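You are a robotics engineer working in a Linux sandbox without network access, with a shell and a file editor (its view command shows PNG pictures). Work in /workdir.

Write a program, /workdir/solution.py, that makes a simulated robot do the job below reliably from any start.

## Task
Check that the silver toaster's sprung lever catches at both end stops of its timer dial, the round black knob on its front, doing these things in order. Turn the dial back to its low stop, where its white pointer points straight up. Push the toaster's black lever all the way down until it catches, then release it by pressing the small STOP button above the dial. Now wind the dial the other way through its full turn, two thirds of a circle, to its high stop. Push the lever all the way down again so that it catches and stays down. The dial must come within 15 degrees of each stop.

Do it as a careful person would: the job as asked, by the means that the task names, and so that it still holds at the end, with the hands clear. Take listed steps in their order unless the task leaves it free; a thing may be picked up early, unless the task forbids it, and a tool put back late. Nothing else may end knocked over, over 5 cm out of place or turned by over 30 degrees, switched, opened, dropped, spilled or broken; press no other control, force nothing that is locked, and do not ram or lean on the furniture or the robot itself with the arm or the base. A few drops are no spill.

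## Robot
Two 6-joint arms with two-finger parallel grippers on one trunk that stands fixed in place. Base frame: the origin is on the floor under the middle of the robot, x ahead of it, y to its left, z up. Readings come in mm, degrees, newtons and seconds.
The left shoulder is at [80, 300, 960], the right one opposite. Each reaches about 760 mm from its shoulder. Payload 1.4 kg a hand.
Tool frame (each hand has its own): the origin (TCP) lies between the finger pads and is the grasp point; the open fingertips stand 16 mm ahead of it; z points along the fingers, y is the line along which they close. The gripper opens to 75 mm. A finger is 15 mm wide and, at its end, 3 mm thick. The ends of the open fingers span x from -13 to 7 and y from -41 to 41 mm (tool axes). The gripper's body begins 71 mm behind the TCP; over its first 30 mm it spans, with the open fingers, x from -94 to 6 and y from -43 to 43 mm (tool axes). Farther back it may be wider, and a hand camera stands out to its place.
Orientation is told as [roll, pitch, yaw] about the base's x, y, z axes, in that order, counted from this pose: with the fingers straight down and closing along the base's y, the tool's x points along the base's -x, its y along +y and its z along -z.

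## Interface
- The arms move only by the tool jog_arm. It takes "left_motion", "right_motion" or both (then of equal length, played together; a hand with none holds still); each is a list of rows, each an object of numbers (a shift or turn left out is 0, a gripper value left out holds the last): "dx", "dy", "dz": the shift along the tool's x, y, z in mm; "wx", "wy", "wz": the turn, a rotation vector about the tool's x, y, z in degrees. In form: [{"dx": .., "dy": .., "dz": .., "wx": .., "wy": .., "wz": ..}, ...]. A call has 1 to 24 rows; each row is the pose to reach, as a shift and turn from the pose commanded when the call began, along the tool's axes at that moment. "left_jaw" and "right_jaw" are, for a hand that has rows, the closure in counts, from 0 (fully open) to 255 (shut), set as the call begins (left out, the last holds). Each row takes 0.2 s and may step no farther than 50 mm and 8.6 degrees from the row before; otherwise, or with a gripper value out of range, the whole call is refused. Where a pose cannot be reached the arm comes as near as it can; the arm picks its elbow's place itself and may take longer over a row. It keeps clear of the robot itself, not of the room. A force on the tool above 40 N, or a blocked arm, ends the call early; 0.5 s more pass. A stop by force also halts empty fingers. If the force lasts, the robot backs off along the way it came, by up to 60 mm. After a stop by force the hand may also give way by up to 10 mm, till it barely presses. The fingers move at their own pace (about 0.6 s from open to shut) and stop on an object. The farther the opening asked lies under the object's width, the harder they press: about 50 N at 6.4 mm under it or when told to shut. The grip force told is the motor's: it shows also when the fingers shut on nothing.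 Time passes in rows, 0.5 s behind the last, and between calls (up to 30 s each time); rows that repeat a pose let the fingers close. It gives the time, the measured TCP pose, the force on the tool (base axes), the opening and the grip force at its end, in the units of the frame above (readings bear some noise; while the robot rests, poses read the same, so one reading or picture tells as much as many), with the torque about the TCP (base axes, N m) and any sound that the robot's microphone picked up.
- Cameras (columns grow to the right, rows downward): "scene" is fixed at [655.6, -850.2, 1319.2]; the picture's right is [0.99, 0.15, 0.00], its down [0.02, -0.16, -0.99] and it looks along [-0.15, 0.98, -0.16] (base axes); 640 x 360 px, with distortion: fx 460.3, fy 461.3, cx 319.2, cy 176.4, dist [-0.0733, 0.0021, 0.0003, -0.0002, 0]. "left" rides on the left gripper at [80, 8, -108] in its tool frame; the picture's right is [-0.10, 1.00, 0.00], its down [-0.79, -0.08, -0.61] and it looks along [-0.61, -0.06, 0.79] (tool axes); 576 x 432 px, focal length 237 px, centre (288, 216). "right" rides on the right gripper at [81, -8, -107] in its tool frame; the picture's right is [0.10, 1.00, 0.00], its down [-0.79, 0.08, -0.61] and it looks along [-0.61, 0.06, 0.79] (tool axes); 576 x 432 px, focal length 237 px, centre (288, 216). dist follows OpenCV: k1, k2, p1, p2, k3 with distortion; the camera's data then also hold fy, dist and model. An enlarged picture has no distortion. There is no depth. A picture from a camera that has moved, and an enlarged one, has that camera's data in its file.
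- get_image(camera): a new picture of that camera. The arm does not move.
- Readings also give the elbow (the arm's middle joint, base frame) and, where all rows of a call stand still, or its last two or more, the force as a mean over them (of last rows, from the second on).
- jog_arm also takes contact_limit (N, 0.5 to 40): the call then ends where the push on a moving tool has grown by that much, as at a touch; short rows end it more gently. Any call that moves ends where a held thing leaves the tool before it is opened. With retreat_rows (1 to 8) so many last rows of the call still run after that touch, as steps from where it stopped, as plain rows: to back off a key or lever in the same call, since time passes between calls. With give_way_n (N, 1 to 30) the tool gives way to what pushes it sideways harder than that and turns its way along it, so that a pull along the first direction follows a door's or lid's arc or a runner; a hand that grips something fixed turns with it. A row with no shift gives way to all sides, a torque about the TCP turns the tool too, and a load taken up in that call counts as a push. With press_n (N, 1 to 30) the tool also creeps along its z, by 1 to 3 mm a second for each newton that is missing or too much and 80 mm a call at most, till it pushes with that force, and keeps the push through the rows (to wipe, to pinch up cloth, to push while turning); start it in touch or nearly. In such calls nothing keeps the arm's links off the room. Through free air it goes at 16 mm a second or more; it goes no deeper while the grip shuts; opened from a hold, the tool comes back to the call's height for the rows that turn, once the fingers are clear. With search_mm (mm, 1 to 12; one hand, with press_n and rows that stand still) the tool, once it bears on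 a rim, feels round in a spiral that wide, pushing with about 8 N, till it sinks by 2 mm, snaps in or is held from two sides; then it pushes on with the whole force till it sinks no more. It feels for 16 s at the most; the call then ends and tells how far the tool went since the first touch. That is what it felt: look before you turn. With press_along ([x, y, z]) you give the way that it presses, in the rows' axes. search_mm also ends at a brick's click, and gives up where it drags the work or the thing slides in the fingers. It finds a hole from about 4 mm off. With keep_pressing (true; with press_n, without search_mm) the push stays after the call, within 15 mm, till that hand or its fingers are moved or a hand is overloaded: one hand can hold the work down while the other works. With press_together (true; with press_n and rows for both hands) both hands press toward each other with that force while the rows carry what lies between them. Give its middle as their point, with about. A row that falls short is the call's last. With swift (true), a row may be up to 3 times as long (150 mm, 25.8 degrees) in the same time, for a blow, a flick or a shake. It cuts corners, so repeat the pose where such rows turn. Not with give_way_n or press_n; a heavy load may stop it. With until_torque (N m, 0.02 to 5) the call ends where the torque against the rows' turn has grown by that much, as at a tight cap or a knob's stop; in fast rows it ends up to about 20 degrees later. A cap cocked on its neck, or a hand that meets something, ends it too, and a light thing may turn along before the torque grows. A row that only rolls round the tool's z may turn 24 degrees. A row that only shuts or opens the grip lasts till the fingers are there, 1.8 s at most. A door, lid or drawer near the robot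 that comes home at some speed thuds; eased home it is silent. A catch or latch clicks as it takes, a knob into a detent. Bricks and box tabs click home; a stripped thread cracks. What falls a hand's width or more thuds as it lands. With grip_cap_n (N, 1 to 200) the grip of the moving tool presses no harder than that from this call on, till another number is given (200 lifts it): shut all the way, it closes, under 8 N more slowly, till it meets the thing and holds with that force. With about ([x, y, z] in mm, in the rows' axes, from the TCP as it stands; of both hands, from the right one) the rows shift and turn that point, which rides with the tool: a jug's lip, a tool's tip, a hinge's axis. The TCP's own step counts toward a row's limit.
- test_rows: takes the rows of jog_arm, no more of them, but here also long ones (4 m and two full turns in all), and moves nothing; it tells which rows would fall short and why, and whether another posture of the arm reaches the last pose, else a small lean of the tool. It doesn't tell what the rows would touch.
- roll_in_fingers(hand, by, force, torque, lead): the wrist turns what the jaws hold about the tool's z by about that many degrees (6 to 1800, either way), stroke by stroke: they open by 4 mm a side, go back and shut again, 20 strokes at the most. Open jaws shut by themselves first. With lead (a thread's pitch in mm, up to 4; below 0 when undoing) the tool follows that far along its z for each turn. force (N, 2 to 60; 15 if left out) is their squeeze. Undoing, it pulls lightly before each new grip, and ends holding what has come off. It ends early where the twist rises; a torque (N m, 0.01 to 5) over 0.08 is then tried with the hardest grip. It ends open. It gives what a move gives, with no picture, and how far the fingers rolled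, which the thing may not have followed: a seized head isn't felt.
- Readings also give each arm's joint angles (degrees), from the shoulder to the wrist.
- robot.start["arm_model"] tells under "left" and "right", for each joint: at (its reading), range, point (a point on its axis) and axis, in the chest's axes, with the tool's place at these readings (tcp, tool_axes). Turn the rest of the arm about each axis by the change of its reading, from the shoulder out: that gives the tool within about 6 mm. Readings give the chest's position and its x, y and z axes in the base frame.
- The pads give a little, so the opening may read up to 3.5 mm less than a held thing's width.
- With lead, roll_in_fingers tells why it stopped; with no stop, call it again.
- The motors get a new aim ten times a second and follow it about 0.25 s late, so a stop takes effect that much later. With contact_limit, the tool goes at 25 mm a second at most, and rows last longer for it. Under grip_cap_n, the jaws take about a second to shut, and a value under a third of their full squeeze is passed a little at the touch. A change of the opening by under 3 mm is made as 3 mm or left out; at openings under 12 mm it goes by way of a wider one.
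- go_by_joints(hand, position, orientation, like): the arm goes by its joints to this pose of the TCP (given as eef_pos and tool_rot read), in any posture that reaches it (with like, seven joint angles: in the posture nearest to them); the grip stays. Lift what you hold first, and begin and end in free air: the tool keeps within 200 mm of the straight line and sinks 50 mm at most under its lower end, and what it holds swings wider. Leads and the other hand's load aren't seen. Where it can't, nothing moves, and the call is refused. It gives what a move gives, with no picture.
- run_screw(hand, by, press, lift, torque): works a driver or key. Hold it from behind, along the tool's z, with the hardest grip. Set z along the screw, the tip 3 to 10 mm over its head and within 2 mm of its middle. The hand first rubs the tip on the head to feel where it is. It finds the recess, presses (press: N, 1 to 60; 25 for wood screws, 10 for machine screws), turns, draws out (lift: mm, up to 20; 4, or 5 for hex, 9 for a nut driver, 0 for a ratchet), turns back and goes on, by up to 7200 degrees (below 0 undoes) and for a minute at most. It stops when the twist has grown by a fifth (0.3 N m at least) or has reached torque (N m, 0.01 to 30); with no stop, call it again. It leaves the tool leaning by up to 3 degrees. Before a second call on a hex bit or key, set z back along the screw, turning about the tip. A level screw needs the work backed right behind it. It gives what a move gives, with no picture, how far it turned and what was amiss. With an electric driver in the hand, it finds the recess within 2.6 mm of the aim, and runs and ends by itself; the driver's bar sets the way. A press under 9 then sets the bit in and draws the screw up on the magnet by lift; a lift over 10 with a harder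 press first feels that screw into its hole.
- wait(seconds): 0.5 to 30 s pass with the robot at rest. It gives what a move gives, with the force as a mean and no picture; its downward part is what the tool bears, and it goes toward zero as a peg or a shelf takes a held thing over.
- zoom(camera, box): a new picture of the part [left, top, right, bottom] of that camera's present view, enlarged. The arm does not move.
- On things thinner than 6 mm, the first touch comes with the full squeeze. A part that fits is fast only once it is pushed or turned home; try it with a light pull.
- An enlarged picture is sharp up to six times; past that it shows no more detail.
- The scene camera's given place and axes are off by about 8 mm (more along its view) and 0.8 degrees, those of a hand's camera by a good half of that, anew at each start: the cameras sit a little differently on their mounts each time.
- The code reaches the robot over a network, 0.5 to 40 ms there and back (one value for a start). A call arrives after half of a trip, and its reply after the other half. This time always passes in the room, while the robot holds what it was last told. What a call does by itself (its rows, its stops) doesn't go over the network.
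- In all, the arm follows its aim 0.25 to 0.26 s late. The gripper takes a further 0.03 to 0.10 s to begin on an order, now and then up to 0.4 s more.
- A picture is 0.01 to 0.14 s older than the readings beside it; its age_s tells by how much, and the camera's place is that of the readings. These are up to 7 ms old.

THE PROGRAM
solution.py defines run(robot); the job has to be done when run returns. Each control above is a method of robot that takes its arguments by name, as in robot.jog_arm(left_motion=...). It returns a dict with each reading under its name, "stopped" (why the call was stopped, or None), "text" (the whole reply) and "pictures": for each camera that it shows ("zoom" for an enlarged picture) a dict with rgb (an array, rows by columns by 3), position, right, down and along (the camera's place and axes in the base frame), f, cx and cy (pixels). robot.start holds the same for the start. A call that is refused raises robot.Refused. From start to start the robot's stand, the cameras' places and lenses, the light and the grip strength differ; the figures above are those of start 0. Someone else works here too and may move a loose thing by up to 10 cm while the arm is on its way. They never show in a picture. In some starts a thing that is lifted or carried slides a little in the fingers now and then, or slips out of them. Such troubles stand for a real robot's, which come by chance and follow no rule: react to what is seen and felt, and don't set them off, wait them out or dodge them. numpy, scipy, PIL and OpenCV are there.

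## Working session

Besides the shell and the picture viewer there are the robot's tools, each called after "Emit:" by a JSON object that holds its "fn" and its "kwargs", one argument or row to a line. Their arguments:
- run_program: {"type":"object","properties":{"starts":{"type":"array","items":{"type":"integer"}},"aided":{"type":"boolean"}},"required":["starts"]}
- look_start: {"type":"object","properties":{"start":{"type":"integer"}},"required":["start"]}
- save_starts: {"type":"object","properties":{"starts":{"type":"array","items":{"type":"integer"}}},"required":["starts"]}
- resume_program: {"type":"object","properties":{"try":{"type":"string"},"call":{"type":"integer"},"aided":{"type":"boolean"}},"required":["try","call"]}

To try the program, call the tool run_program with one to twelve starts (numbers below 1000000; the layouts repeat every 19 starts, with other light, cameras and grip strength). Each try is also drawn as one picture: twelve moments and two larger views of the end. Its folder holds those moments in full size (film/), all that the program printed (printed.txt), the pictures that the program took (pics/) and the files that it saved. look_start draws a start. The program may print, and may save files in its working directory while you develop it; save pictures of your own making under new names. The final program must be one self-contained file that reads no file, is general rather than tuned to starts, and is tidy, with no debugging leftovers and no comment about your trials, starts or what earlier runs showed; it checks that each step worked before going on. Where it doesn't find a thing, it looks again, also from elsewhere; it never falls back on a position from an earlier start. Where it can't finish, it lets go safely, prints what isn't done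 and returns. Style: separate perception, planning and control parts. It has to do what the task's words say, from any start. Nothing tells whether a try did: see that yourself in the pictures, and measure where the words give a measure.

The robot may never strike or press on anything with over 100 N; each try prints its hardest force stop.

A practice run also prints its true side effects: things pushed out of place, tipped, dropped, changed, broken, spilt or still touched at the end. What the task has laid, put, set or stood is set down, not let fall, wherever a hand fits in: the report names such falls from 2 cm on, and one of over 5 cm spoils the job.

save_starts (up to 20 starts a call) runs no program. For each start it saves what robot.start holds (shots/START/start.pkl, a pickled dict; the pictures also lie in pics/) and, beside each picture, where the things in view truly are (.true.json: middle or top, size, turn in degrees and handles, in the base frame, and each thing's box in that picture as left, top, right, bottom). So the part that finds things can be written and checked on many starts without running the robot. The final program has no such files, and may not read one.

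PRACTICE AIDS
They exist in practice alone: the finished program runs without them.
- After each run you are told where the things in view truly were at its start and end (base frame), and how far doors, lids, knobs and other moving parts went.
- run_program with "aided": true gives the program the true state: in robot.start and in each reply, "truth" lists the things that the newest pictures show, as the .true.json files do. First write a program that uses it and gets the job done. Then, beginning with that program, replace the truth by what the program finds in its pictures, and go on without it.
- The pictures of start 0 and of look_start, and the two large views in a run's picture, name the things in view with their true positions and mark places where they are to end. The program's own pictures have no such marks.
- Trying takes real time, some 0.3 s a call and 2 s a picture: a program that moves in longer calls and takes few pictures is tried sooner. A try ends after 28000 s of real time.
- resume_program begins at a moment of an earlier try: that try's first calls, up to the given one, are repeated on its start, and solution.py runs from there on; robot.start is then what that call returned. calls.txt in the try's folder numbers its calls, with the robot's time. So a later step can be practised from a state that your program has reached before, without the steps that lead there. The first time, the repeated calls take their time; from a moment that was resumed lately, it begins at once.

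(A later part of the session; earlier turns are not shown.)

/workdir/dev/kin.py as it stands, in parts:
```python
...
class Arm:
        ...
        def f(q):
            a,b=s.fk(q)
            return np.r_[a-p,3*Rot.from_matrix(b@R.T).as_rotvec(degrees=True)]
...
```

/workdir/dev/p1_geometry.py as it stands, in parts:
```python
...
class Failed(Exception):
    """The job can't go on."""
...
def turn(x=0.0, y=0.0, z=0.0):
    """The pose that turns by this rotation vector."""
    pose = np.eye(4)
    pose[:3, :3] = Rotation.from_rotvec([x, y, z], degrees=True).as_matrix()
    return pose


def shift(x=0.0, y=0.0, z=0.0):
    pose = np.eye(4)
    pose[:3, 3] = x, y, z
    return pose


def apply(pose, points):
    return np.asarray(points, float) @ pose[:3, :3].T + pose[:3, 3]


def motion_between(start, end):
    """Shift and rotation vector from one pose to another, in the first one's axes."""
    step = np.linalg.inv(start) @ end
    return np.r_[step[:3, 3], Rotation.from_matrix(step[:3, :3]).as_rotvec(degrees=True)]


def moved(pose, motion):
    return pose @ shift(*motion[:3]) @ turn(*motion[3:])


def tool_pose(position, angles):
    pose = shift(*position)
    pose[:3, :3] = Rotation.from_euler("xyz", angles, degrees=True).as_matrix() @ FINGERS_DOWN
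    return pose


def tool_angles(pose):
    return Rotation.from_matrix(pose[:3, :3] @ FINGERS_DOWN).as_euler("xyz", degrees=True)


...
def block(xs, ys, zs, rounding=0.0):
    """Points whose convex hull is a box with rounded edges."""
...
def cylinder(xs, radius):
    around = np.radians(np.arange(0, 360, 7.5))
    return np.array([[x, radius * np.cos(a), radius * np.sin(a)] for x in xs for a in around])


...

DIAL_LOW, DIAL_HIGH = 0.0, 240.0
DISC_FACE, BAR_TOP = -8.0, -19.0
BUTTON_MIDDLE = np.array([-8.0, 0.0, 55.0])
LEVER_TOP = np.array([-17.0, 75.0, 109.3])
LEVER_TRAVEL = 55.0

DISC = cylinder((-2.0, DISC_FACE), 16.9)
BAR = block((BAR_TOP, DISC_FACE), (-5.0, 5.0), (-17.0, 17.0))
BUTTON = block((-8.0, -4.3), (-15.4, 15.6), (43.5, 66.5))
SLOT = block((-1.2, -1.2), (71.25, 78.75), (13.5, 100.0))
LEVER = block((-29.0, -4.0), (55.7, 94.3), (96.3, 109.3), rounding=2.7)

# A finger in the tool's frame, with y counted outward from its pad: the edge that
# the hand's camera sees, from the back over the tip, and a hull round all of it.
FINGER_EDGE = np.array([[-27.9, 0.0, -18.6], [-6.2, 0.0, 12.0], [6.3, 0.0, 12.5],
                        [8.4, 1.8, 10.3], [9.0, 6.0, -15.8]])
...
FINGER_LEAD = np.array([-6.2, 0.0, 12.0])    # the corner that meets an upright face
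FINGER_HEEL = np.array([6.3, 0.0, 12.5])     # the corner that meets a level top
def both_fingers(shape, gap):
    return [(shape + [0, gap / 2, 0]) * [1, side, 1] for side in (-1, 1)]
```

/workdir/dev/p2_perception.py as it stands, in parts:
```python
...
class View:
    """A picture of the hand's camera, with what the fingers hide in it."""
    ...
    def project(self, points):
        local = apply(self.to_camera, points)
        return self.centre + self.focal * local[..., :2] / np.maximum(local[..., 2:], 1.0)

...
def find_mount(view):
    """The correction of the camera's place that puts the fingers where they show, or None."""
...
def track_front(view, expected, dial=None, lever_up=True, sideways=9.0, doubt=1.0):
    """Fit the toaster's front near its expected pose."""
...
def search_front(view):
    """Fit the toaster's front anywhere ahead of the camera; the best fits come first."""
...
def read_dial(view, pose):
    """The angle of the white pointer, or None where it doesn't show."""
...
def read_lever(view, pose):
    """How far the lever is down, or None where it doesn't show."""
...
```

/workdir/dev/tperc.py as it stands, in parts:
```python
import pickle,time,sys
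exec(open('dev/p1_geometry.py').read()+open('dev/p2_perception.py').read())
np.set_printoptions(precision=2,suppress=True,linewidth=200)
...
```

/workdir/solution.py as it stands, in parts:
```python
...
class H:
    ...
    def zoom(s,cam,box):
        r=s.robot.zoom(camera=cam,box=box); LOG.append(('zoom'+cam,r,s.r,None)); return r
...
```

View /workdir/pics/s.png

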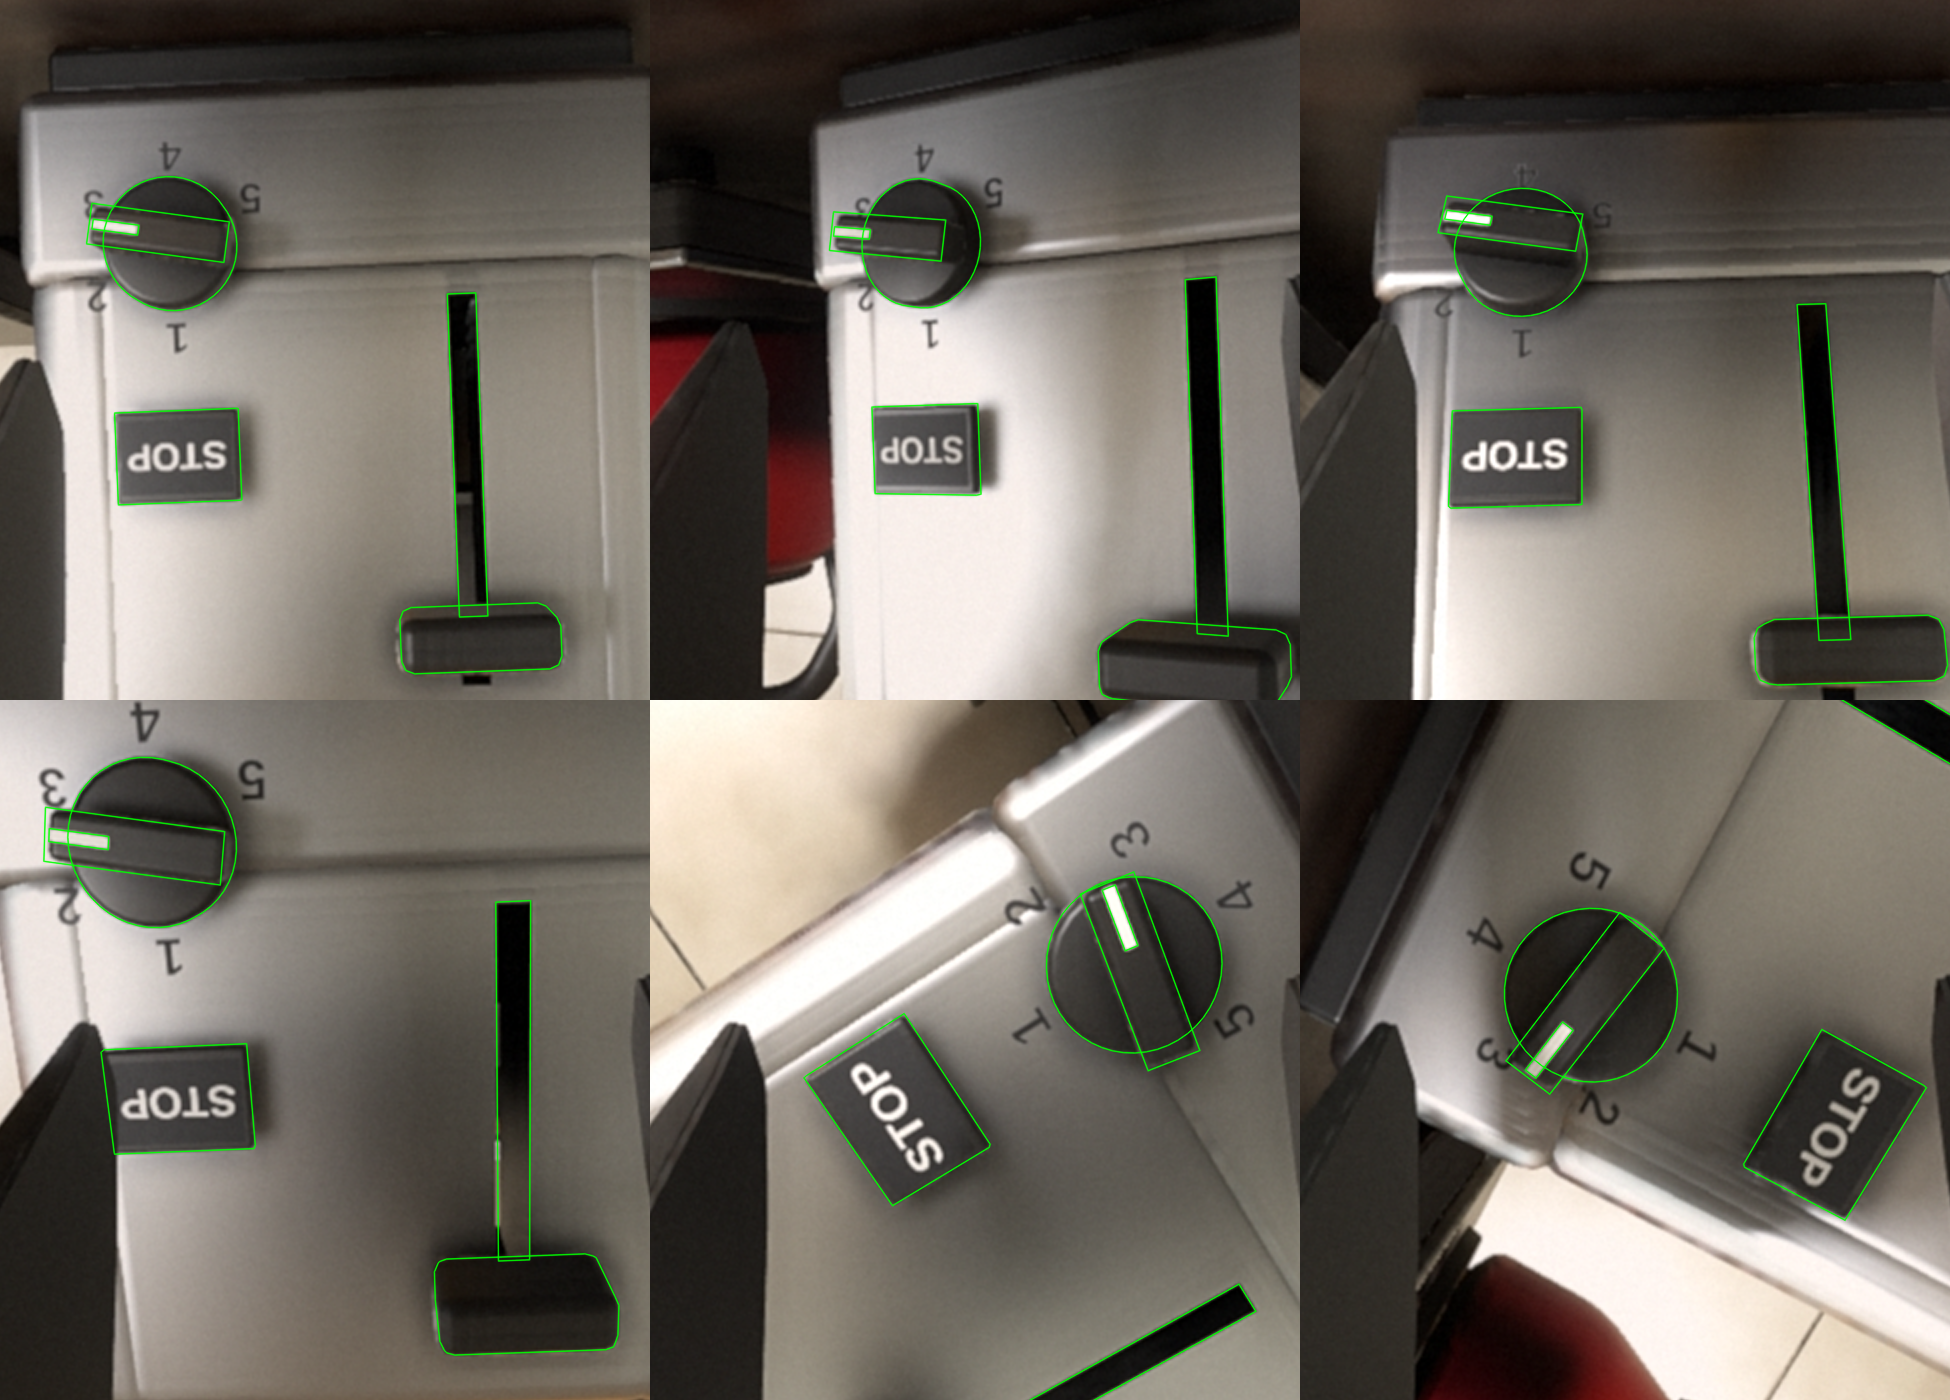

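```bash
cd /workdir; python3 - <<'EOF'
import re
s=open('dev/p1_geometry.py').read()
a=s.index('DIAL_LOW, DIAL_HIGH'); b=s.index('# A finger in')
s=s[:a]+'''DIAL_LOW, DIAL_HIGH = 0.0, 240.0
DISC_FACE, BAR_TOP = -8.0, -20.0
BUTTON_MIDDLE = np.array([-6.5, 0.0, 55.0])
LEVER_TOP = np.array([-16.0, 75.0, 109.5])
LEVER_TRAVEL = 55.0

DISC = cylinder((-1.0, -6.7), 16.8)
BAR = block((BAR_TOP, DISC_FACE), (-5.0, 5.0), (-16.5, 16.5))
BUTTON = block((-6.2, -3.8), (-15.8, 15.8), (43.2, 66.8))
SLOT = block((0.0, 0.0), (71.25, 78.75), (15.2, 100.0))
LEVER = block((-27.9, -3.0), (55.6, 94.2), (96.2, 109.5), rounding=3.0)

'''+s[b:]
open('dev/p1_geometry.py','w').write(s)
EOF
cat > dev/p3_planning.py <<'EOF'
# ------------------------------------------------------------------ planning
# Poses of the tool in the toaster's frame. The hand leans down by TILT: then its
# camera, which hangs below it, clears the counter and its body clears the toaster.

TILT = 25.0
MAX_ROLL = 85.0          # of the hand about the dial's axis, for room over the counter
MAX_SKEW = 20.0          # between bar and fingers; closing turns the dial by as much
OVERTURN = 3.0           # to come home to an end stop


def hand_at(point, corner=FINGER_LEAD, tilt=TILT):
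    """The tool's pose with a corner of the fingertips at this point."""
    return shift(*point) @ tool_pose([0, 0, 0], [0, tilt - 90.0, 0]) @ shift(*-corner)


def at_dial(roll, clearance):
    """The fingers astride the dial's bar, so far from the disc."""
    return turn(x=roll) @ hand_at([DISC_FACE - clearance, 0.0, -2.0])


def overview(distance=75.0):
    """All controls show between and below the open fingers."""
    return hand_at([-distance, 40.0, 85.0])


def plan_stroke(angle, goal):
    """The hand's roll before and after the grip that turns the dial farthest toward the goal."""
    way = np.sign(goal - angle)
    strokes = []
    for half_turns in (-180.0, 0.0, 180.0, 360.0):
        start = np.clip(angle - half_turns, -MAX_ROLL, MAX_ROLL)
        end = np.clip(goal + way * OVERTURN - half_turns, -MAX_ROLL, MAX_ROLL)
        if -5.0 <= way * (start + half_turns - angle) <= MAX_SKEW:
            strokes.append((way * (end + half_turns), start, end))
    return max(strokes)[1:]


def eased(count):
    """Shares of a way, in steps that are short at both of its ends."""
    return 0.5 - 0.5 * np.cos(np.pi * np.arange(1, count + 1) / count)


def straight(start, end, step=25.0):
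    motion = motion_between(start, end)
    steps = max(np.linalg.norm(motion[:3]) / step, np.linalg.norm(motion[3:]) / 6.0)
    return [moved(start, share * motion) for share in eased(int(np.ceil(1.6 * steps)) + 1)]


def rolled(start, end, clearance):
    count = int(np.ceil(abs(end - start) / 4.0)) + 1
    return [at_dial(start + share * (end - start), clearance) for share in eased(count)]


EOF
cat > dev/p4_arm.py <<'EOF'
# ------------------------------------------------------------------- control

class Kinematics:
    """The arm's chain of joints, from the model that the robot tells."""

    def __init__(self, start):
        model = start["arm_model"]["left"]
        self.used = [k for k, axis in enumerate(model["axis"]) if any(axis)]
        chest = shift(*start["chest position"])
        chest[:3, :3] = np.transpose(start["chest axes"])
        tool = shift(*model["tcp"])
        tool[:3, :3] = Rotation.from_matrix(np.transpose(model["tool_axes"])).as_matrix()
        self.tool = chest @ tool
        self.rest = np.array(model["at"])[self.used]
        self.points = apply(chest, model["point"])[self.used]
        axes = np.array(model["axis"])[self.used] @ chest[:3, :3].T
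        self.axes = axes / np.linalg.norm(axes, axis=1, keepdims=True)

    def forward(self, joints):
        """The tool's pose, and its motion (tool axes) for a degree of each joint."""
        chain, columns = np.eye(4), []
        for point, axis, angle in zip(self.points, self.axes, joints - self.rest):
            columns.append((apply(chain, point), chain[:3, :3] @ axis))
            chain = chain @ shift(*point) @ turn(*axis * angle) @ shift(*-point)
        pose = chain @ self.tool
        back = pose[:3, :3].T
        return pose, np.transpose([
            np.r_[back @ np.cross(np.radians(axis), pose[:3, 3] - point), back @ axis]
            for point, axis in columns])

    def inverse(self, goal, joints):
        for _ in range(40):
            pose, effect = self.forward(joints)
            miss = motion_between(pose, goal)
            if abs(miss).max() < 0.01:
                return joints
            step = np.linalg.solve(effect.T @ effect + 1e-3 * np.eye(6), effect.T @ miss)
            joints = joints + step / max(1.0, abs(step).max() / 15.0)
        raise Failed("a pose is out of the arm's reach")


class Friction:
    """How far each joint's command has to lead it: a bias, and a band to either side."""

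    def __init__(self):
        band = np.array([0.25, 0.7, 0.55, 0.55, 0.4, 0.3])
        self.state = np.column_stack([np.zeros(6), band])
        self.doubt = np.array([np.diag([0.3, 0.5 * width]) ** 2 for width in band])

    def lead(self, sides):
        return self.state[:, 0] + sides * self.state[:, 1]

    def sides(self, leads):
        return np.clip((leads - self.state[:, 0]) / np.maximum(self.state[:, 1], 0.05), -1, 1)

    def learn(self, joint, side, lead):
        """One step of a Kalman filter, on a joint that has just run freely."""
        doubt = self.doubt[joint] + np.diag([0.06, 0.03]) ** 2
        mix = np.array([1.0, side])
        gain = doubt @ mix / (mix @ doubt @ mix + 0.13 ** 2)
        self.state[joint] += gain * (lead - mix @ self.state[joint])
        self.doubt[joint] = doubt - np.outer(gain, mix @ doubt)


class Arm:
    """The left arm. It keeps count of the commanded pose, which the soft joints trail."""

    def __init__(self, robot):
        self.robot = robot
        self.model = Kinematics(robot.start)
        self.friction = Friction()
        self.note(robot.start)
        self.aim = self.pose

    def note(self, reply):
        self.reply = reply
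        self.pose = tool_pose(reply["left_eef_pos"], reply["left_tool_rot"])
        self.gap = reply["left_finger_gap"]
        self.force = np.array(reply["left_ft_force"])
        self.joints = self.model.inverse(self.pose, np.array(reply["left_joint angles"])[self.model.used])

    def send(self, aims, **options):
        """Command these poses as they are."""
        for first in range(0, len(aims), 24):
            part = aims[first:first + 24]
            rows = [dict(zip(("dx", "dy", "dz", "wx", "wy", "wz"),
                             motion_between(self.aim, aim).tolist())) for aim in part]
            self.note(self.robot.jog_arm(left_motion=rows, **options))
            self.aim = part[-1]
            if self.reply["stopped"]:
                self.aim = self.pose
                raise Failed(f"the arm was stopped: {self.reply['stopped']}")

    def go(self, goal):
        """A long way through free air; the commanded pose is known exactly afterward."""
        like = np.array(self.reply["left_joint angles"])
        like[self.model.used] = self.model.inverse(goal, self.joints)
        self.note(self.robot.go_by_joints(hand="left", position=goal[:3, 3].tolist(),
                                          orientation=tool_angles(goal).tolist(), like=like.tolist()))
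        self.aim = goal

    def follow(self, path, free=True, **options):
        """Take the tool itself along a path, each joint's command leading by its friction."""
        joints = self.joints
        sides = self.friction.sides(self.model.inverse(self.aim, joints) - joints)
        run = np.zeros(6)
        aims = []
        for pose in path:
            step = self.model.inverse(pose, joints) - joints
            joints = joints + step
            sides = np.clip(sides + step / 0.08, -1, 1)
            run = np.where(run * step >= 0, run + step, step)
            aims.append(self.model.forward(joints + self.friction.lead(sides))[0])
        before = self.joints
        self.send(aims, **options)
        leads = self.model.inverse(self.aim, self.joints) - self.joints
        ran = (abs(sides) == 1) & ((abs(run) > 1.0) | (sides * (self.joints - before) > 0.1))
        for joint in np.flatnonzero(ran & free):
            self.friction.learn(joint, sides[joint], leads[joint])

    def move(self, goal, step=25.0, **options):
        self.follow(straight(self.pose, goal, step), **options)

    def settle(self, goal, within=1.2):
        for _ in range(4):
            if np.linalg.norm(motion_between(self.pose, goal)[:3]) < within:
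                return
            self.follow([goal, goal])

    def set_gap(self, gap, squeeze=20.0):
        self.send([self.aim], left_jaw=int(round(255 * (1 - gap / 75.0))), grip_cap_n=squeeze)


class Camera:
    """The left hand's camera."""

    def __init__(self, robot, arm):
        self.robot, self.arm = robot, arm
        self.mount = np.eye(4)
        self.whole = self.view(robot.start["pictures"]["left"])

    def view(self, picture):
        return View(picture, self.arm.pose, self.arm.gap, self.mount)

    def look(self):
        self.whole = self.view(self.robot.get_image(camera="left")["pictures"]["left"])
        return self.whole

    def look_at(self, points):
        """An enlarged picture that holds these points."""
        then = self.whole.tool @ np.linalg.inv(self.arm.pose)
        pixels = self.whole.project(apply(then, points))
        size = np.array(self.whole.grey.shape[::-1])
        low, high = np.clip(pixels.min(0) - 25, 0, size), np.clip(pixels.max(0) + 25, 0, size)
        half = size * np.clip(((high - low) / size).max(), 1 / 3, 1 / 1.6) / 2
        middle = np.clip((low + high) / 2, half, size - half)
        box = np.round(np.r_[middle - half, middle + half]).astype(int).tolist()
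        return self.view(self.robot.zoom(camera="left", box=box)["pictures"]["zoom"])


EOF
cat > dev/rec.py <<'EOF'


# ---- development recorder
import pickle as _pk
np.set_printoptions(precision=1,suppress=True,linewidth=200)
class Rec:
    def __init__(s,robot):
        s._r=robot; s.start=robot.start; s.Refused=robot.Refused; s.log=[('start',{},robot.start)]
    def __getattr__(s,name):
        def call(**kw):
            r=getattr(s._r,name)(**kw); s.log.append((name,kw,r))
            if name in('jog_arm','go_by_joints','wait'):
                x=[l for l in r['text'].split('\n') if not l.startswith(('time','left_','right_','chest','left joints allow'))]
                if x or r['stopped']: print('      !',len(s.log)-1,r['time'],r['stopped'],x)
            return r
        return call
    def save(s): _pk.dump(s.log,open('log.pkl','wb'))
_run=run
def run(robot):
    rec=Rec(robot)
    try: _run(rec)
    finally: rec.save()
EOF
cat > dev/exp1.py <<'EOF'
def run(robot):
    arm=Arm(robot); cam=Camera(robot,arm)
    m=find_mount(cam.look_at(apply(arm.pose,np.vstack(both_fingers(FINGER_EDGE,arm.gap))))); print('mount',motion_between(np.eye(4),m))
    cam.mount=m
    arm.move(shift(-20,0,130)@arm.pose@turn(y=-15))
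    arm.go(tool_pose([400,100,1050],[0,-65,0]))
    fits=search_front(cam.look()); S={'P':fits[0].pose,'d':None}; print([(round(f.support,2),f.length) for f in fits[:5]],motion_between(np.eye(4),S['P']))
    ALL=np.vstack([DISC,BUTTON,SLOT,LEVER])
    def see(tag,lever_up=True,**k):
        v=cam.look_at(apply(S['P'],ALL)); f=track_front(v,S['P'],S['d'],lever_up,**k)
        if f.support>.5: S['P']=f.pose
        d=read_dial(v,S['P']); S['d']=d if d is not None else S['d']
        rel=np.linalg.inv(S['P'])@arm.pose
        print(len(robot.log)-1,arm.reply['time'],tag,'P',motion_between(np.eye(4),S['P']),round(f.support,2),f.length,'dial',d and round(d,1),'lev',read_lever(v,S['P']),'lead',apply(rel,FINGER_LEAD),'heel',apply(rel,FINGER_HEEL),'F',arm.force,'gap',arm.gap,'lag',arm.model.inverse(arm.aim,arm.joints)-arm.joints,flush=True)
    def to(T,within=1.2,**k):
        g=S['P']@T; arm.move(g,**k); e=motion_between(arm.pose,g)[:3]; arm.settle(g,within); print('   err',e,motion_between(arm.pose,g)[:3])
    to(overview(110),3); see('ov',doubt=4); to(overview(),3); see('ov')
    # touch test on the bare front
    to(hand_at([-20,35,20]),left_jaw=255); see('pre')
    for x in (-8,-5,-2,1,4,7):
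        arm.follow([S['P']@hand_at([x,35,20])]*2,free=False) if x<=-5 else arm.send([shift(3,0,0)@arm.aim]*2)
        see(f'touch {x}')
    to(hand_at([-45,35,20]),3); arm.set_gap(32)
    to(at_dial(0,30),3); see('d0')
    a,b=plan_stroke(S['d'],0); print(a,b)
    arm.follow([S['P']@T for T in rolled(0,a,30)]); see('d1')
    to(at_dial(a,18)); see('d2'); to(at_dial(a,4),step=8,free=False); see('d3')
    arm.set_gap(0,15); see('grip')
    arm.follow([S['P']@T for T in rolled(a,b,4)],free=False); see('turned')
    arm.set_gap(32); to(at_dial(b,30),3); see('off')
    to(overview(),3,left_jaw=0); see('ov')
    to(hand_at(LEVER_TOP+[-30,0,12],FINGER_HEEL),3,left_jaw=255); see('l0')
    to(hand_at(LEVER_TOP+[0,0,8],FINGER_HEEL)); see('l1')
    for k in range(14):
        arm.send([shift(0,0,-4)@arm.aim,shift(0,0,-8)@arm.aim]); see(f'push {k}',lever_up=False)
        if abs(arm.force[2])>25: break
    to(hand_at(LEVER_TOP+[-5,0,15],FINGER_HEEL),5); to(overview(),3,left_jaw=0)
    for k in range(8):
        see('wait',lever_up=False); arm.note(robot.wait(seconds=10))
EOF
cat > dev/mk.sh <<'EOF'
#!/bin/bash
cd /workdir; cat dev/p1_geometry.py dev/p2_perception.py dev/p3_planning.py dev/p4_arm.py "$@" > solution.py; python3 -m py_compile solution.py
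EOF
chmod +x dev/mk.sh; dev/mk.sh dev/exp1.py dev/rec.py; python3 - <<'EOF'
import pickle,numpy as np
exec(open('/workdir/solution.py').read())
st=pickle.load(open('/workdir/shots/0/start.pkl','rb')); k=Kinematics(st)
p=tool_pose(st['left_eef_pos'],st['left_tool_rot'])
g=shift(-20,0,130)@p@turn(y=-15); print(tool_angles(g),k.inverse(g,k.rest))
g=tool_pose([400,100,1050],[0,-65,0]); print(k.inverse(g,k.rest))
for a in (0,50,80,85,100,110,120,170,240): print(a,plan_stroke(a,0) if a else 0,plan_stroke(a,240) if a<240 else 0)
EOF
```

```text
[  0.3 -15.1  -0.1] [ -0.4 -13.9 108.3  70.5  90.2  -0.5]
[ 43.8  -9.8 118.1  14.6 128.9  22.1]
0 0 (np.float64(0.0), np.float64(85.0))
50 (np.float64(50.0), np.float64(-3.0)) (np.float64(50.0), np.float64(85.0))
80 (np.float64(80.0), np.float64(-3.0)) (np.float64(-85.0), np.float64(63.0))
85 (np.float64(85.0), np.float64(-3.0)) (np.float64(-85.0), np.float64(63.0))
100 (np.float64(85.0), np.float64(-3.0)) (np.float64(-80.0), np.float64(63.0))
110 (np.float64(-70.0), np.float64(-85.0)) (np.float64(-70.0), np.float64(63.0))
120 (np.float64(-60.0), np.float64(-85.0)) (np.float64(-60.0), np.float64(63.0))
170 (np.float64(-10.0), np.float64(-85.0)) (np.float64(-10.0), np.float64(63.0))
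240 (np.float64(60.0), np.float64(-85.0)) 0
```

Emit:
{"fn": "run_program", "kwargs": {
  "starts": [0],
  "aided": true
}}

```text
start 0: the program ran to its end; ended at 174 s after 111 calls; force stops 0; side effects: none; picture: runs/005_start0/film.png
truly, at the start (base frame, mm): browning dial middle [642.0, 47.0, 971.0], turned to 100.0 degrees (shut 0.0, open 240.0); toaster lever middle [734.0, 103.0, 1054.0], slid to -0.0 (shut 0.0, open 55.0); toaster cancel button middle [645.0, 47.0, 1026.0], slid to -0.0 (shut 0.0, open 2.0); dishwasher power button middle [375.0, -349.0, 752.0], slid to -0.0 (shut 0.0, open 2.0); dishwasher start button middle [375.0, -409.0, 752.0], slid to -0.0 (shut 0.0, open 2.0); dishwasher program dial middle [373.0, -582.0, 762.0], turned to -0.0 degrees (shut 0.0, open 240.0); leftover egg roll middle [609.0, 420.0, 934.0], turned -90.0 degrees; side plate middle [630.0, 420.0, 924.0], turned -90.0 degrees; leftover egg roll middle [647.0, 420.0, 934.0], turned -90.0 degrees; dishwasher door middle [403.0, -434.0, 496.0], turned to -0.0 degrees (shut 0.0, open 88.0)
truly, at the end (base frame, mm): browning dial middle [642.0, 47.0, 971.0], turned to 0.0 degrees (shut 0.0, open 240.0); toaster lever middle [734.0, 103.0, 1054.0], slid to -0.0 (shut 0.0, open 55.0); toaster cancel button middle [645.0, 47.0, 1026.0], slid to -0.0 (shut 0.0, open 2.0); dishwasher power button middle [375.0, -349.0, 752.0], slid to -0.0 (shut 0.0, open 2.0); dishwasher start button middle [375.0, -409.0, 752.0], slid to -0.0 (shut 0.0, open 2.0); toaster middle [790.0, 92.0, 1016.0], turned -90.0 degrees; left hot plate knob middle [657.0, -175.0, 944.0], turned to 0.0 degrees (shut 0.0, open 165.0); dishwasher program dial middle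 [373.0, -582.0, 762.0], turned to -0.0 degrees (shut 0.0, open 240.0); leftover egg roll middle [609.0, 420.0, 934.0], turned -90.0 degrees; leftover egg roll middle [647.0, 420.0, 934.0], turned -90.0 degrees; side plate middle [630.0, 420.0, 924.0], turned -90.0 degrees; kettle lid middle [805.0, -175.0, 1112.0], turned -28.0 degrees; red kettle middle [794.0, -195.0, 1075.0], turned -28.0 degrees; dishwasher door middle [403.0, -434.0, 496.0], turned to -0.0 degrees (shut 0.0, open 88.0); hot plate middle [804.0, -255.0, 943.0], turned -90.0 degrees; sunflower oil bottle middle [900.0, 370.0, 1050.0], turned -90.0 degrees
truly, parts that move: browning dial turns from 0 (shut) to 240 (open) degrees: 100 at the start, -0 to 100 on the way, 0 at the end; toaster lever slides from 0 (shut) to 55 (open) mm: -0 at the start, -0 to 55 on the way, -0 at the end; toaster cancel button slides from 0 (shut) to 2 (open) mm: -0 at the start, -0 to -0 on the way, -0 at the end; dishwasher power button slides from 0 (shut) to 2 (open) mm: -0 at the start, -0 to -0 on the way, -0 at the end; dishwasher start button slides from 0 (shut) to 2 (open) mm: -0 at the start, -0 to -0 on the way, -0 at the end; dishwasher program dial turns from 0 (shut) to 240 (open) degrees: -0 at the start, -0 to -0 on the way, -0 at the end; dishwasher door turns from 0 (shut) to 88 (open) degrees: -0 at the start, -0 to -0 on the way, -0 at the end; left hot plate knob turns from 0 (shut) to 165 (open) degrees: 0 at the start, 0 to 0 on the way, 0 at the end
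-1.6  2.1]
83 76.5 push 10 P [648.3  53.4 967.8   3.1   0.4  -2.1] 0.92 214.5 dial 1.5 lev 54.0 lead [-10.7  77.4  68.2] heel [-14.6  77.   56.3] F [ 4.1 -1.5  3.1] gap 0.0 lag [-0.8 -0.9  5.  -3.  -1.7  2.1]
85 77.7 push 11 P [648.2  53.5 967.6   3.7   1.3  -3.1] 0.89 201.0 dial 3.6 lev 55.5 lead [-10.3  77.5  67.2] heel [-13.7  76.8  55.1] F [ 4.4 -3.6  4.1] gap 0.0 lag [-0.7 -0.5  4.7 -1.5 -1.6  2.1]
87 78.8 push 12 P [648.2  53.3 966.9   3.8   1.4  -3.4] 0.89 198.0 dial 4.2 lev 55.5 lead [-8.3 78.1 66.8] heel [-11.5  77.2  54.8] F [ 0.7 -0.5  2.4] gap 0.0 lag [-0.6 -0.2  4.9 -0.7 -1.5  2.1]
89 80.0 push 13 P [648.2  53.4 966.6   3.8   1.4  -3.4] 0.83 184.5 dial 4.5 lev 55.0 lead [-7.5 77.7 67.2] heel [-10.3  76.8  55.1] F [ 4.  -1.8  4. ] gap 0.0 lag [-0.6  0.4  4.7  0.2 -1.5  2.1]
   err [-2.1  3.5 -0.9] [-2.1  3.5 -0.9]
   err [-4.2 -3.9  3.9] [2.  0.1 1.6]
96 87.6 wait P [648.2  53.4 966.6   3.8   1.4  -3.4] 0.41 144.0 dial 18.5 lev 52.5 lead [-75.6  39.9  87.6] heel [-80.4  39.9  76. ] F [-1.9  0.7 -0.1] gap 74.5 lag [-0.6 -1.6  4.6 -4.7 -1.4  1.8]
98 98.3 wait P [648.2  53.4 966.6   3.8   1.4  -3.4] 0.41 139.5 dial 18.1 lev 52.5 lead [-75.6  39.7  87.5] heel [-80.4  39.7  75.9] F [-0.4  0.6 -0.3] gap 74.5 lag [-0.7 -1.6  4.6 -4.7 -1.4  1.7]
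100 109.1 wait P [648.2  53.4 966.6   3.8   1.4  -3.4] 0.49 169.5 dial 17.6 lev 52.5 lead [-75.6  39.6  87.3] heel [-80.3  39.6  75.7] F [ 0.   0.8 -0.3] gap 74.5 lag [-0.7 -1.6  4.5 -4.7 -1.4  1.7]
      ! 101 119.9 None ['heard: pop']
102 119.9 wait P [648.6  49.7 970.4   2.9   0.5  -2. ] 0.86 295.5 dial 0.5 lev 0.5 lead [-73.6  43.4  84.9] heel [-78.5  43.7  73.5] F [-1.6 -0.2  0. ] gap 74.5 lag [-0.7 -1.6  4.5 -4.6 -1.3  1.8]
104 130.7 wait P [648.8  49.7 970.4   2.9   0.4  -1.7] 0.86 297.0 dial -0.2 lev -3.0 lead [-73.3  43.7  85. ] heel [-78.3  44.   73.5] F [-1.3  0.   0.2] gap 74.5 lag [-0.7 -1.6  4.6 -4.7 -1.5  1.8]
106 141.4 wait P [648.9  49.8 970.5   2.9   0.4  -1.7] 0.88 306.0 dial -0.2 lev -3.0 lead [-73.3  43.7  84.7] heel [-78.2  44.1  73.3] F [-0.8  0.9 -0.7] gap 74.5 lag [-0.7 -1.7  4.5 -4.6 -1.4  1.8]
108 152.2 wait P [648.9  49.8 970.4   2.9   0.4  -1.7] 0.87 306.0 dial -0.2 lev -3.0 lead [-73.2  43.6  84.6] heel [-78.2  44.   73.2] F [-0.5  0.4 -0.2] gap 74.5 lag [-0.6 -1.7  4.6 -4.7 -1.3  1.8]
110 163.0 wait P [648.9  49.9 970.4   2.9   0.4  -1.6] 0.88 307.5 dial -0.3 lev -3.0 lead [-73.1  43.7  84.5] heel [-78.1  44.   73.1] F [-0.7  0.  -0.8] gap 74.5 lag [-0.6 -1.7  4.6 -4.7 -1.3  1.8]
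```

```bash
cd /workdir; cat runs/005_start0/printed.txt | head -62
```

```text
mount [-4.7  1.1  8.7 -0.3 -0.1 -0.1]
[(np.float64(0.94), np.float64(462.0)), (np.float64(0.93), np.float64(451.5)), (np.float64(0.93), np.float64(451.5)), (np.float64(0.49), np.float64(237.0)), (np.float64(0.48), np.float64(235.5))] [648.3  44.6 967.3   2.8   1.4  -0.8]
   err [-3.4  0.8 -1.4] [ 0.2 -0.8  0.1]
7 8.9 ov P [649.3  50.3 970.5   2.8   0.5  -2. ] 0.87 417.0 dial 100.3 lev -3.0 lead [-110.1   32.8   84.2] heel [-115.2   32.8   72.7] F [-0.8  0.6 -0.6] gap 74.9 lag [-0.2  0.2 -0.4  0.2  0.2 -0.2]
   err [-0.1 -0.2 -1.3] [-0.1 -0.2 -1.3]
9 10.4 ov P [649.5  52.2 970.5   2.9   0.4  -2.1] 0.9 400.5 dial 100.3 lev None lead [-73.8  38.3  84.6] heel [-78.7  38.3  73.1] F [-2.2  0.2 -1.2] gap 74.9 lag [-0.1  0.4 -0.2 -0.6 -0.3 -0.4]
   err [-0.2 -0.3  0.4] [-0.2 -0.3  0.4]
11 12.7 pre P [649.6  50.  970.6   2.9   0.3  -1.4] 0.98 226.5 dial 100.8 lev None lead [-20.2  37.7  19.8] heel [-25.   37.8   8.2] F [-8.   4.8 -1.2] gap 0.0 lag [-0.2  0.7 -0.8 -0.2 -0.3 -0.2]
13 13.9 touch -8 P [649.6  50.6 971.2   2.8   0.1  -1.5] 0.98 255.0 dial 100.6 lev None lead [-9.3 33.5 19.9] heel [-14.2  33.4   8.4] F [-4.5  2.9 -1.9] gap 0.0 lag [-0.2  0.9 -0.8  0.3  0.3  0.1]
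15 15.1 touch -5 P [649.9  50.7 970.8   2.8   0.1  -1.5] 0.98 265.5 dial 100.9 lev None lead [-5.6 34.  22.5] heel [-10.3  34.   10.9] F [-6.2  2.5 -0.6] gap 0.0 lag [-0.3  0.8 -0.5 -0.3 -0.3 -0.3]
17 16.3 touch -2 P [649.9  50.7 971.1   2.8   0.   -1.4] 0.96 259.5 dial 100.3 lev None lead [-2.1 33.4 22.1] heel [-6.8 33.4 10.5] F [-6.   1.9 -0.7] gap 0.0 lag [-0.3  0.7 -0.6  0.1 -0.5 -0.4]
19 17.5 touch 1 P [650.   50.7 971.3   2.8   0.   -1.6] 0.93 234.0 dial 100.6 lev None lead [-1.9 32.8 18. ] heel [-6.9 32.9  6.5] F [-8.   2.9 -1.1] gap 0.0 lag [-0.4  0.6 -0.6 -1.  -0.4 -0.4]
21 18.8 touch 4 P [649.6  50.8 971.5   2.8   0.8  -2. ] 0.95 232.5 dial 102.0 lev None lead [-1.8 32.1 15. ] heel [-6.8 32.1  3.5] F [-8.9  2.8 -1.4] gap 0.0 lag [-0.6  0.8 -1.1 -1.3 -0.4 -0.4]
23 20.0 touch 7 P [650.4  50.7 971.7   2.8  -1.4  -1.9] 0.91 229.5 dial 98.0 lev None lead [-2.  31.1 10.9] heel [-7.5 31.2 -0.3] F [-9.2  2.8 -1.7] gap 0.0 lag [-0.7  0.8 -1.1 -2.3 -0.3 -0.5]
   err [-0.3  2.6  1.3] [-0.3  2.6  1.3]
   err [ 0.2 -0.2  0.5] [ 0.2 -0.2  0.5]
27 23.8 d0 P [649.8  44.9 972.6   2.8  -0.2  -1.2] 0.95 220.5 dial 100.3 lev None lead [-37.8   6.4  -3.7] heel [-42.4   6.5 -15.3] F [-5.1  3.4 -0.3] gap 31.8 lag [ 0.1  0.7 -0.6 -0.9  0.4  0.2]
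85.0 -3.0
29 29.3 d1 P [650.8  43.3 973.9   3.1   0.9  -1.2] 0.93 483.0 dial 98.7 lev 0.0 lead [-40.3   5.2  -4.8] heel [-45.1  16.7  -5.9] F [ 0.6 -0.8  1. ] gap 31.8 lag [ 0.2  1.   0.2 -1.   0.3 -0.8]
   err [-0.   0.   1.4] [ 0.1 -0.6 -0.2]
32 31.6 d2 P [652.3  46.6 974.8   3.    1.2  -0.8] 0.95 523.5 dial 99.4 lev 0.0 lead [-27.2  -1.2  -0.4] heel [-32.   10.3  -1.4] F [-5.9  4.1  0.9] gap 31.8 lag [-0.2  0.6 -0.6  1.  -0.4  0.4]
   err [ 0.6 -1.5 -0.1] [0.6 0.6 0.6]
38 37.2 d3 P [651.1  45.7 975.8   2.9   1.2  -0.8] 0.92 514.5 dial 100.1 lev -0.5 lead [-11.2   1.9  -1.7] heel [-15.9  13.5  -2.7] F [ 1.1 -1.4 -1.1] gap 31.8 lag [-0.1 -0.7  0.  -0.3 -0.1 -0. ]
40 39.8 grip P [651.3  45.8 976.    2.9   1.3  -0.8] 0.89 483.0 dial 263.3 lev -0.5 lead [-11.1   2.4  -0.8] heel [-15.9  14.   -1.8] F [ 5.3 -4.5 -0.5] gap 9.8 lag [-0.  -0.6  0.  -0.4 -0.1  0. ]
42 45.3 turned P [652.2  48.9 974.6   2.4  -0.   -1. ] 0.93 226.5 dial 181.2 lev 0.0 lead [-12.6  -0.1  -3.3] heel [-17.8  -0.2 -14.6] F [ 5.6 -3.4 -0.1] gap 10.1 lag [-0.2 -1.2  0.8 -1.3 -0.8  2. ]
      ! 43 46.9 None ["left hand out of reach, approached as far as the arm can: row 1 (row 1: the arm can't take that pose from this posture; short by 0.0 mm and 3.0 degrees)"]
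   err [1.8 0.7 0.2] [1.8 0.7 0.2]
45 48.0 off P [649.8  45.3 973.7   2.7  -0.3  -1.3] 0.95 238.5 dial -1.7 lev None lead [-35.1   2.5   0.2] heel [-40.2   2.5 -11.2] F [ 7.4 -3.7  1.2] gap 31.8 lag [-0.2 -1.9  3.7 -4.7 -0.5  2.2]
   err [-2.3  2.5 -1.2] [2.8 0.5 1.8]
51 54.2 ov P [649.6  52.3 971.2   2.8   0.4  -1.6] 0.88 391.5 dial 0.4 lev None lead [-76.3  32.4  90.4] heel [-80.9  32.4  78.8] F [ 4.9 -3.   0.3] gap 74.9 lag [-0.9 -2.6  4.5 -4.3 -1.1  2.2]
   err [12.4  6.4 -4.4] [ 2.2  1.8 -0.6]
55 58.2 l0 P [648.8  56.1 969.6   3.   -0.2  -1.5] 0.96 418.5 dial None lev 0.0 lead [-37.4  69.8 136.7] heel [-42.4  69.8 125.2] F [ 0.  -0.3 -0.4] gap 0.0 lag [-1.3 -4.7  8.5 -6.6 -1.8  1.6]
   err [ 4.4  1.3 -0.2] [3.2 0.1 0.9]
61 63.5 l1 P [648.7  56.7 969.5   3.   -0.4  -1.4] 1.0 366.0 dial None lev 0.0 lead [-10.   74.5 132.5] heel [-14.7  74.4 120.9] F [ 5.1 -2.1  2.4] gap 0.0 lag [-1.2 -4.1  7.5 -5.7 -1.8  2.1]
63 64.7 push 0 P [649.5  56.7 969.6   2.9  -0.9  -1.3] 0.94 273.0 dial None lev -0.5 lead [ -9.6  74.5 123.2] heel [-14.5  74.5 111.7] F [ 6.3 -3.2  3.4] gap 0.0 lag [-1.1 -4.1  7.3 -5.8 -1.7  2.1]
65 65.9 push 1 P [649.5  56.9 969.4   3.1  -0.8  -1.1] 0.94 264.0 dial None lev -0.5 lead [ -9.1  74.7 122.7] heel [-13.8  74.6 111.1] F [ 6.5 -3.2  3.8] gap 0.0 lag [-1.1 -3.5  7.3 -5.3 -1.7  2.1]
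67 67.0 push 2 P [649.5  56.2 969.1   3.1  -0.9  -1.1] 0.87 255.0 dial None lev 5.0 lead [ -8.5  75.2 117.3] heel [-13.1  75.1 105.7] F [ 6.1 -2.6  2.8] gap 0.0 lag [-1.1 -3.2  6.9 -4.8 -1.8  2. ]
69 68.2 push 3 P [649.4  56.1 969.1   3.   -0.8  -1.2] 0.86 246.0 dial 1.6 lev 10.0 lead [ -8.8  75.2 112.3] heel [-13.3  75.  100.6] F [ 8.5 -4.5  5.3] gap 0.0 lag [-1.  -2.7  6.4 -4.2 -1.7  2.1]
71 69.4 push 4 P [649.   55.1 968.6   3.   -0.7  -1.2] 0.82 234.0 dial 2.3 lev 15.5 lead [ -8.5  76.  106.8] heel [-12.9  75.8  95.1] F [ 3.4 -1.6  1.8] gap 0.0 lag [-1.  -2.4  6.1 -3.8 -1.8  2.1]
73 70.5 push 5 P [648.3  55.3 968.4   3.    0.3  -1.8] 0.78 220.5 dial -0.0 lev 21.0 lead [-10.   75.8 101.4] heel [-14.1  75.5  89.6] F [ 2.5 -1.5  2.2] gap 0.0 lag [-1.  -2.2  6.1 -3.7 -1.7  2. ]
75 71.8 push 6 P [648.1  54.7 968.4   3.1   0.4  -1.9] 0.78 216.0 dial 0.2 lev 26.0 lead [-9.4 76.4 96.3] heel [-13.4  76.   84.4] F [ 4.8 -2.5  3.8] gap 0.0 lag [-0.9 -1.8  5.7 -3.  -1.6  2.1]
77 73.0 push 7 P [648.4  54.7 968.    3.    0.2  -1.9] 0.78 213.0 dial 1.0 lev 31.5 lead [-8.8 76.1 90.5] heel [-12.7  75.8  78.7] F [ 4.7 -2.   3.4] gap 0.0 lag [-0.9 -1.7  5.7 -2.8 -1.7  2.1]
79 74.1 push 8 P [648.5  53.4 968.    3.    0.2  -2. ] 0.91 225.0 dial 1.7 lev 54.5 lead [-12.4  78.   75.6] heel [-16.6  77.7  63.8] F [ 2.6 -2.3  0.4] gap 0.0 lag [-0.8 -1.3  4.7 -3.6 -1.5  2.1]
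81 75.3 push 9 P [648.2  53.  968.2   3.1   0.3  -2.1] 0.94 219.0 dial 1.6 lev 54.0 lead [-13.5  78.5  68. ] heel [-17.8  78.2  56.2] F [ 2.8 -1.3  2.1] gap 0.0 lag [-0.9 -1.1  4.8 -4.2 -1.6  2.1]
83 76.5 push 10 P [648.3  53.4 967.8   3.1   0.4  -2.1] 0.92 214.5 dial 1.5 lev 54.0 lead [-10.7  77.4  68.2] heel [-14.6  77.   56.3] F [ 4.1 -1.5  3.1] gap 0.0 lag [-0.8 -0.9  5.  -3.  -1.7  2.1]
85 77.7 push 11 P [648.2  53.5 967.6   3.7   1.3  -3.1] 0.89 201.0 dial 3.6 lev 55.5 lead [-10.3  77.5  67.2] heel [-13.7  76.8  55.1] F [ 4.4 -3.6  4.1] gap 0.0 lag [-0.7 -0.5  4.7 -1.5 -1.6  2.1]
87 78.8 push 12 P [648.2  53.3 966.9   3.8   1.4  -3.4] 0.89 198.0 dial 4.2 lev 55.5 lead [-8.3 78.1 66.8] heel [-11.5  77.2  54.8] F [ 0.7 -0.5  2.4] gap 0.0 lag [-0.6 -0.2  4.9 -0.7 -1.5  2.1]
89 80.0 push 13 P [648.2  53.4 966.6   3.8   1.4  -3.4] 0.83 184.5 dial 4.5 lev 55.0 lead [-7.5 77.7 67.2] heel [-10.3  76.8  55.1] F [ 4.  -1.8  4. ] gap 0.0 lag [-0.6  0.4  4.7  0.2 -1.5  2.1]
   err [-2.1  3.5 -0.9] [-2.1  3.5 -0.9]
   err [-4.2 -3.9  3.9] [2.  0.1 1.6]
96 87.6 wait P [648.2  53.4 966.6   3.8   1.4  -3.4] 0.41 144.0 dial 18.5 lev 52.5 lead [-75.6  39.9  87.6] heel [-80.4  39.9  76. ] F [-1.9  0.7 -0.1] gap 74.5 lag [-0.6 -1.6  4.6 -4.7 -1.4  1.8]
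98 98.3 wait P [648.2  53.4 966.6   3.8   1.4  -3.4] 0.41 139.5 dial 18.1 lev 52.5 lead [-75.6  39.7  87.5] heel [-80.4  39.7  75.9] F [-0.4  0.6 -0.3] gap 74.5 lag [-0.7 -1.6  4.6 -4.7 -1.4  1.7]
100 109.1 wait P [648.2  53.4 966.6   3.8   1.4  -3.4] 0.49 169.5 dial 17.6 lev 52.5 lead [-75.6  39.6  87.3] heel [-80.3  39.6  75.7] F [ 0.   0.8 -0.3] gap 74.5 lag [-0.7 -1.6  4.5 -4.7 -1.4  1.7]
      ! 101 119.9 None ['heard: pop']
102 119.9 wait P [648.6  49.7 970.4   2.9   0.5  -2. ] 0.86 295.5 dial 0.5 lev 0.5 lead [-73.6  43.4  84.9] heel [-78.5  43.7  73.5] F [-1.6 -0.2  0. ] gap 74.5 lag [-0.7 -1.6  4.5 -4.6 -1.3  1.8]
104 130.7 wait P [648.8  49.7 970.4   2.9   0.4  -1.7] 0.86 297.0 dial -0.2 lev -3.0 lead [-73.3  43.7  85. ] heel [-78.3  44.   73.5] F [-1.3  0.   0.2] gap 74.5 lag [-0.7 -1.6  4.6 -4.7 -1.5  1.8]
106 141.4 wait P [648.9  49.8 970.5   2.9   0.4  -1.7] 0.88 306.0 dial -0.2 lev -3.0 lead [-73.3  43.7  84.7] heel [-78.2  44.1  73.3] F [-0.8  0.9 -0.7] gap 74.5 lag [-0.7 -1.7  4.5 -4.6 -1.4  1.8]
108 152.2 wait P [648.9  49.8 970.4   2.9   0.4  -1.7] 0.87 306.0 dial -0.2 lev -3.0 lead [-73.2  43.6  84.6] heel [-78.2  44.   73.2] F [-0.5  0.4 -0.2] gap 74.5 lag [-0.6 -1.7  4.6 -4.7 -1.3  1.8]
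110 163.0 wait P [648.9  49.9 970.4   2.9   0.4  -1.6] 0.88 307.5 dial -0.3 lev -3.0 lead [-73.1  43.7  84.5] heel [-78.1  44.   73.1] F [-0.7  0.  -0.8] gap 74.5 lag [-0.6 -1.7  4.6 -4.7 -1.3  1.8]
```

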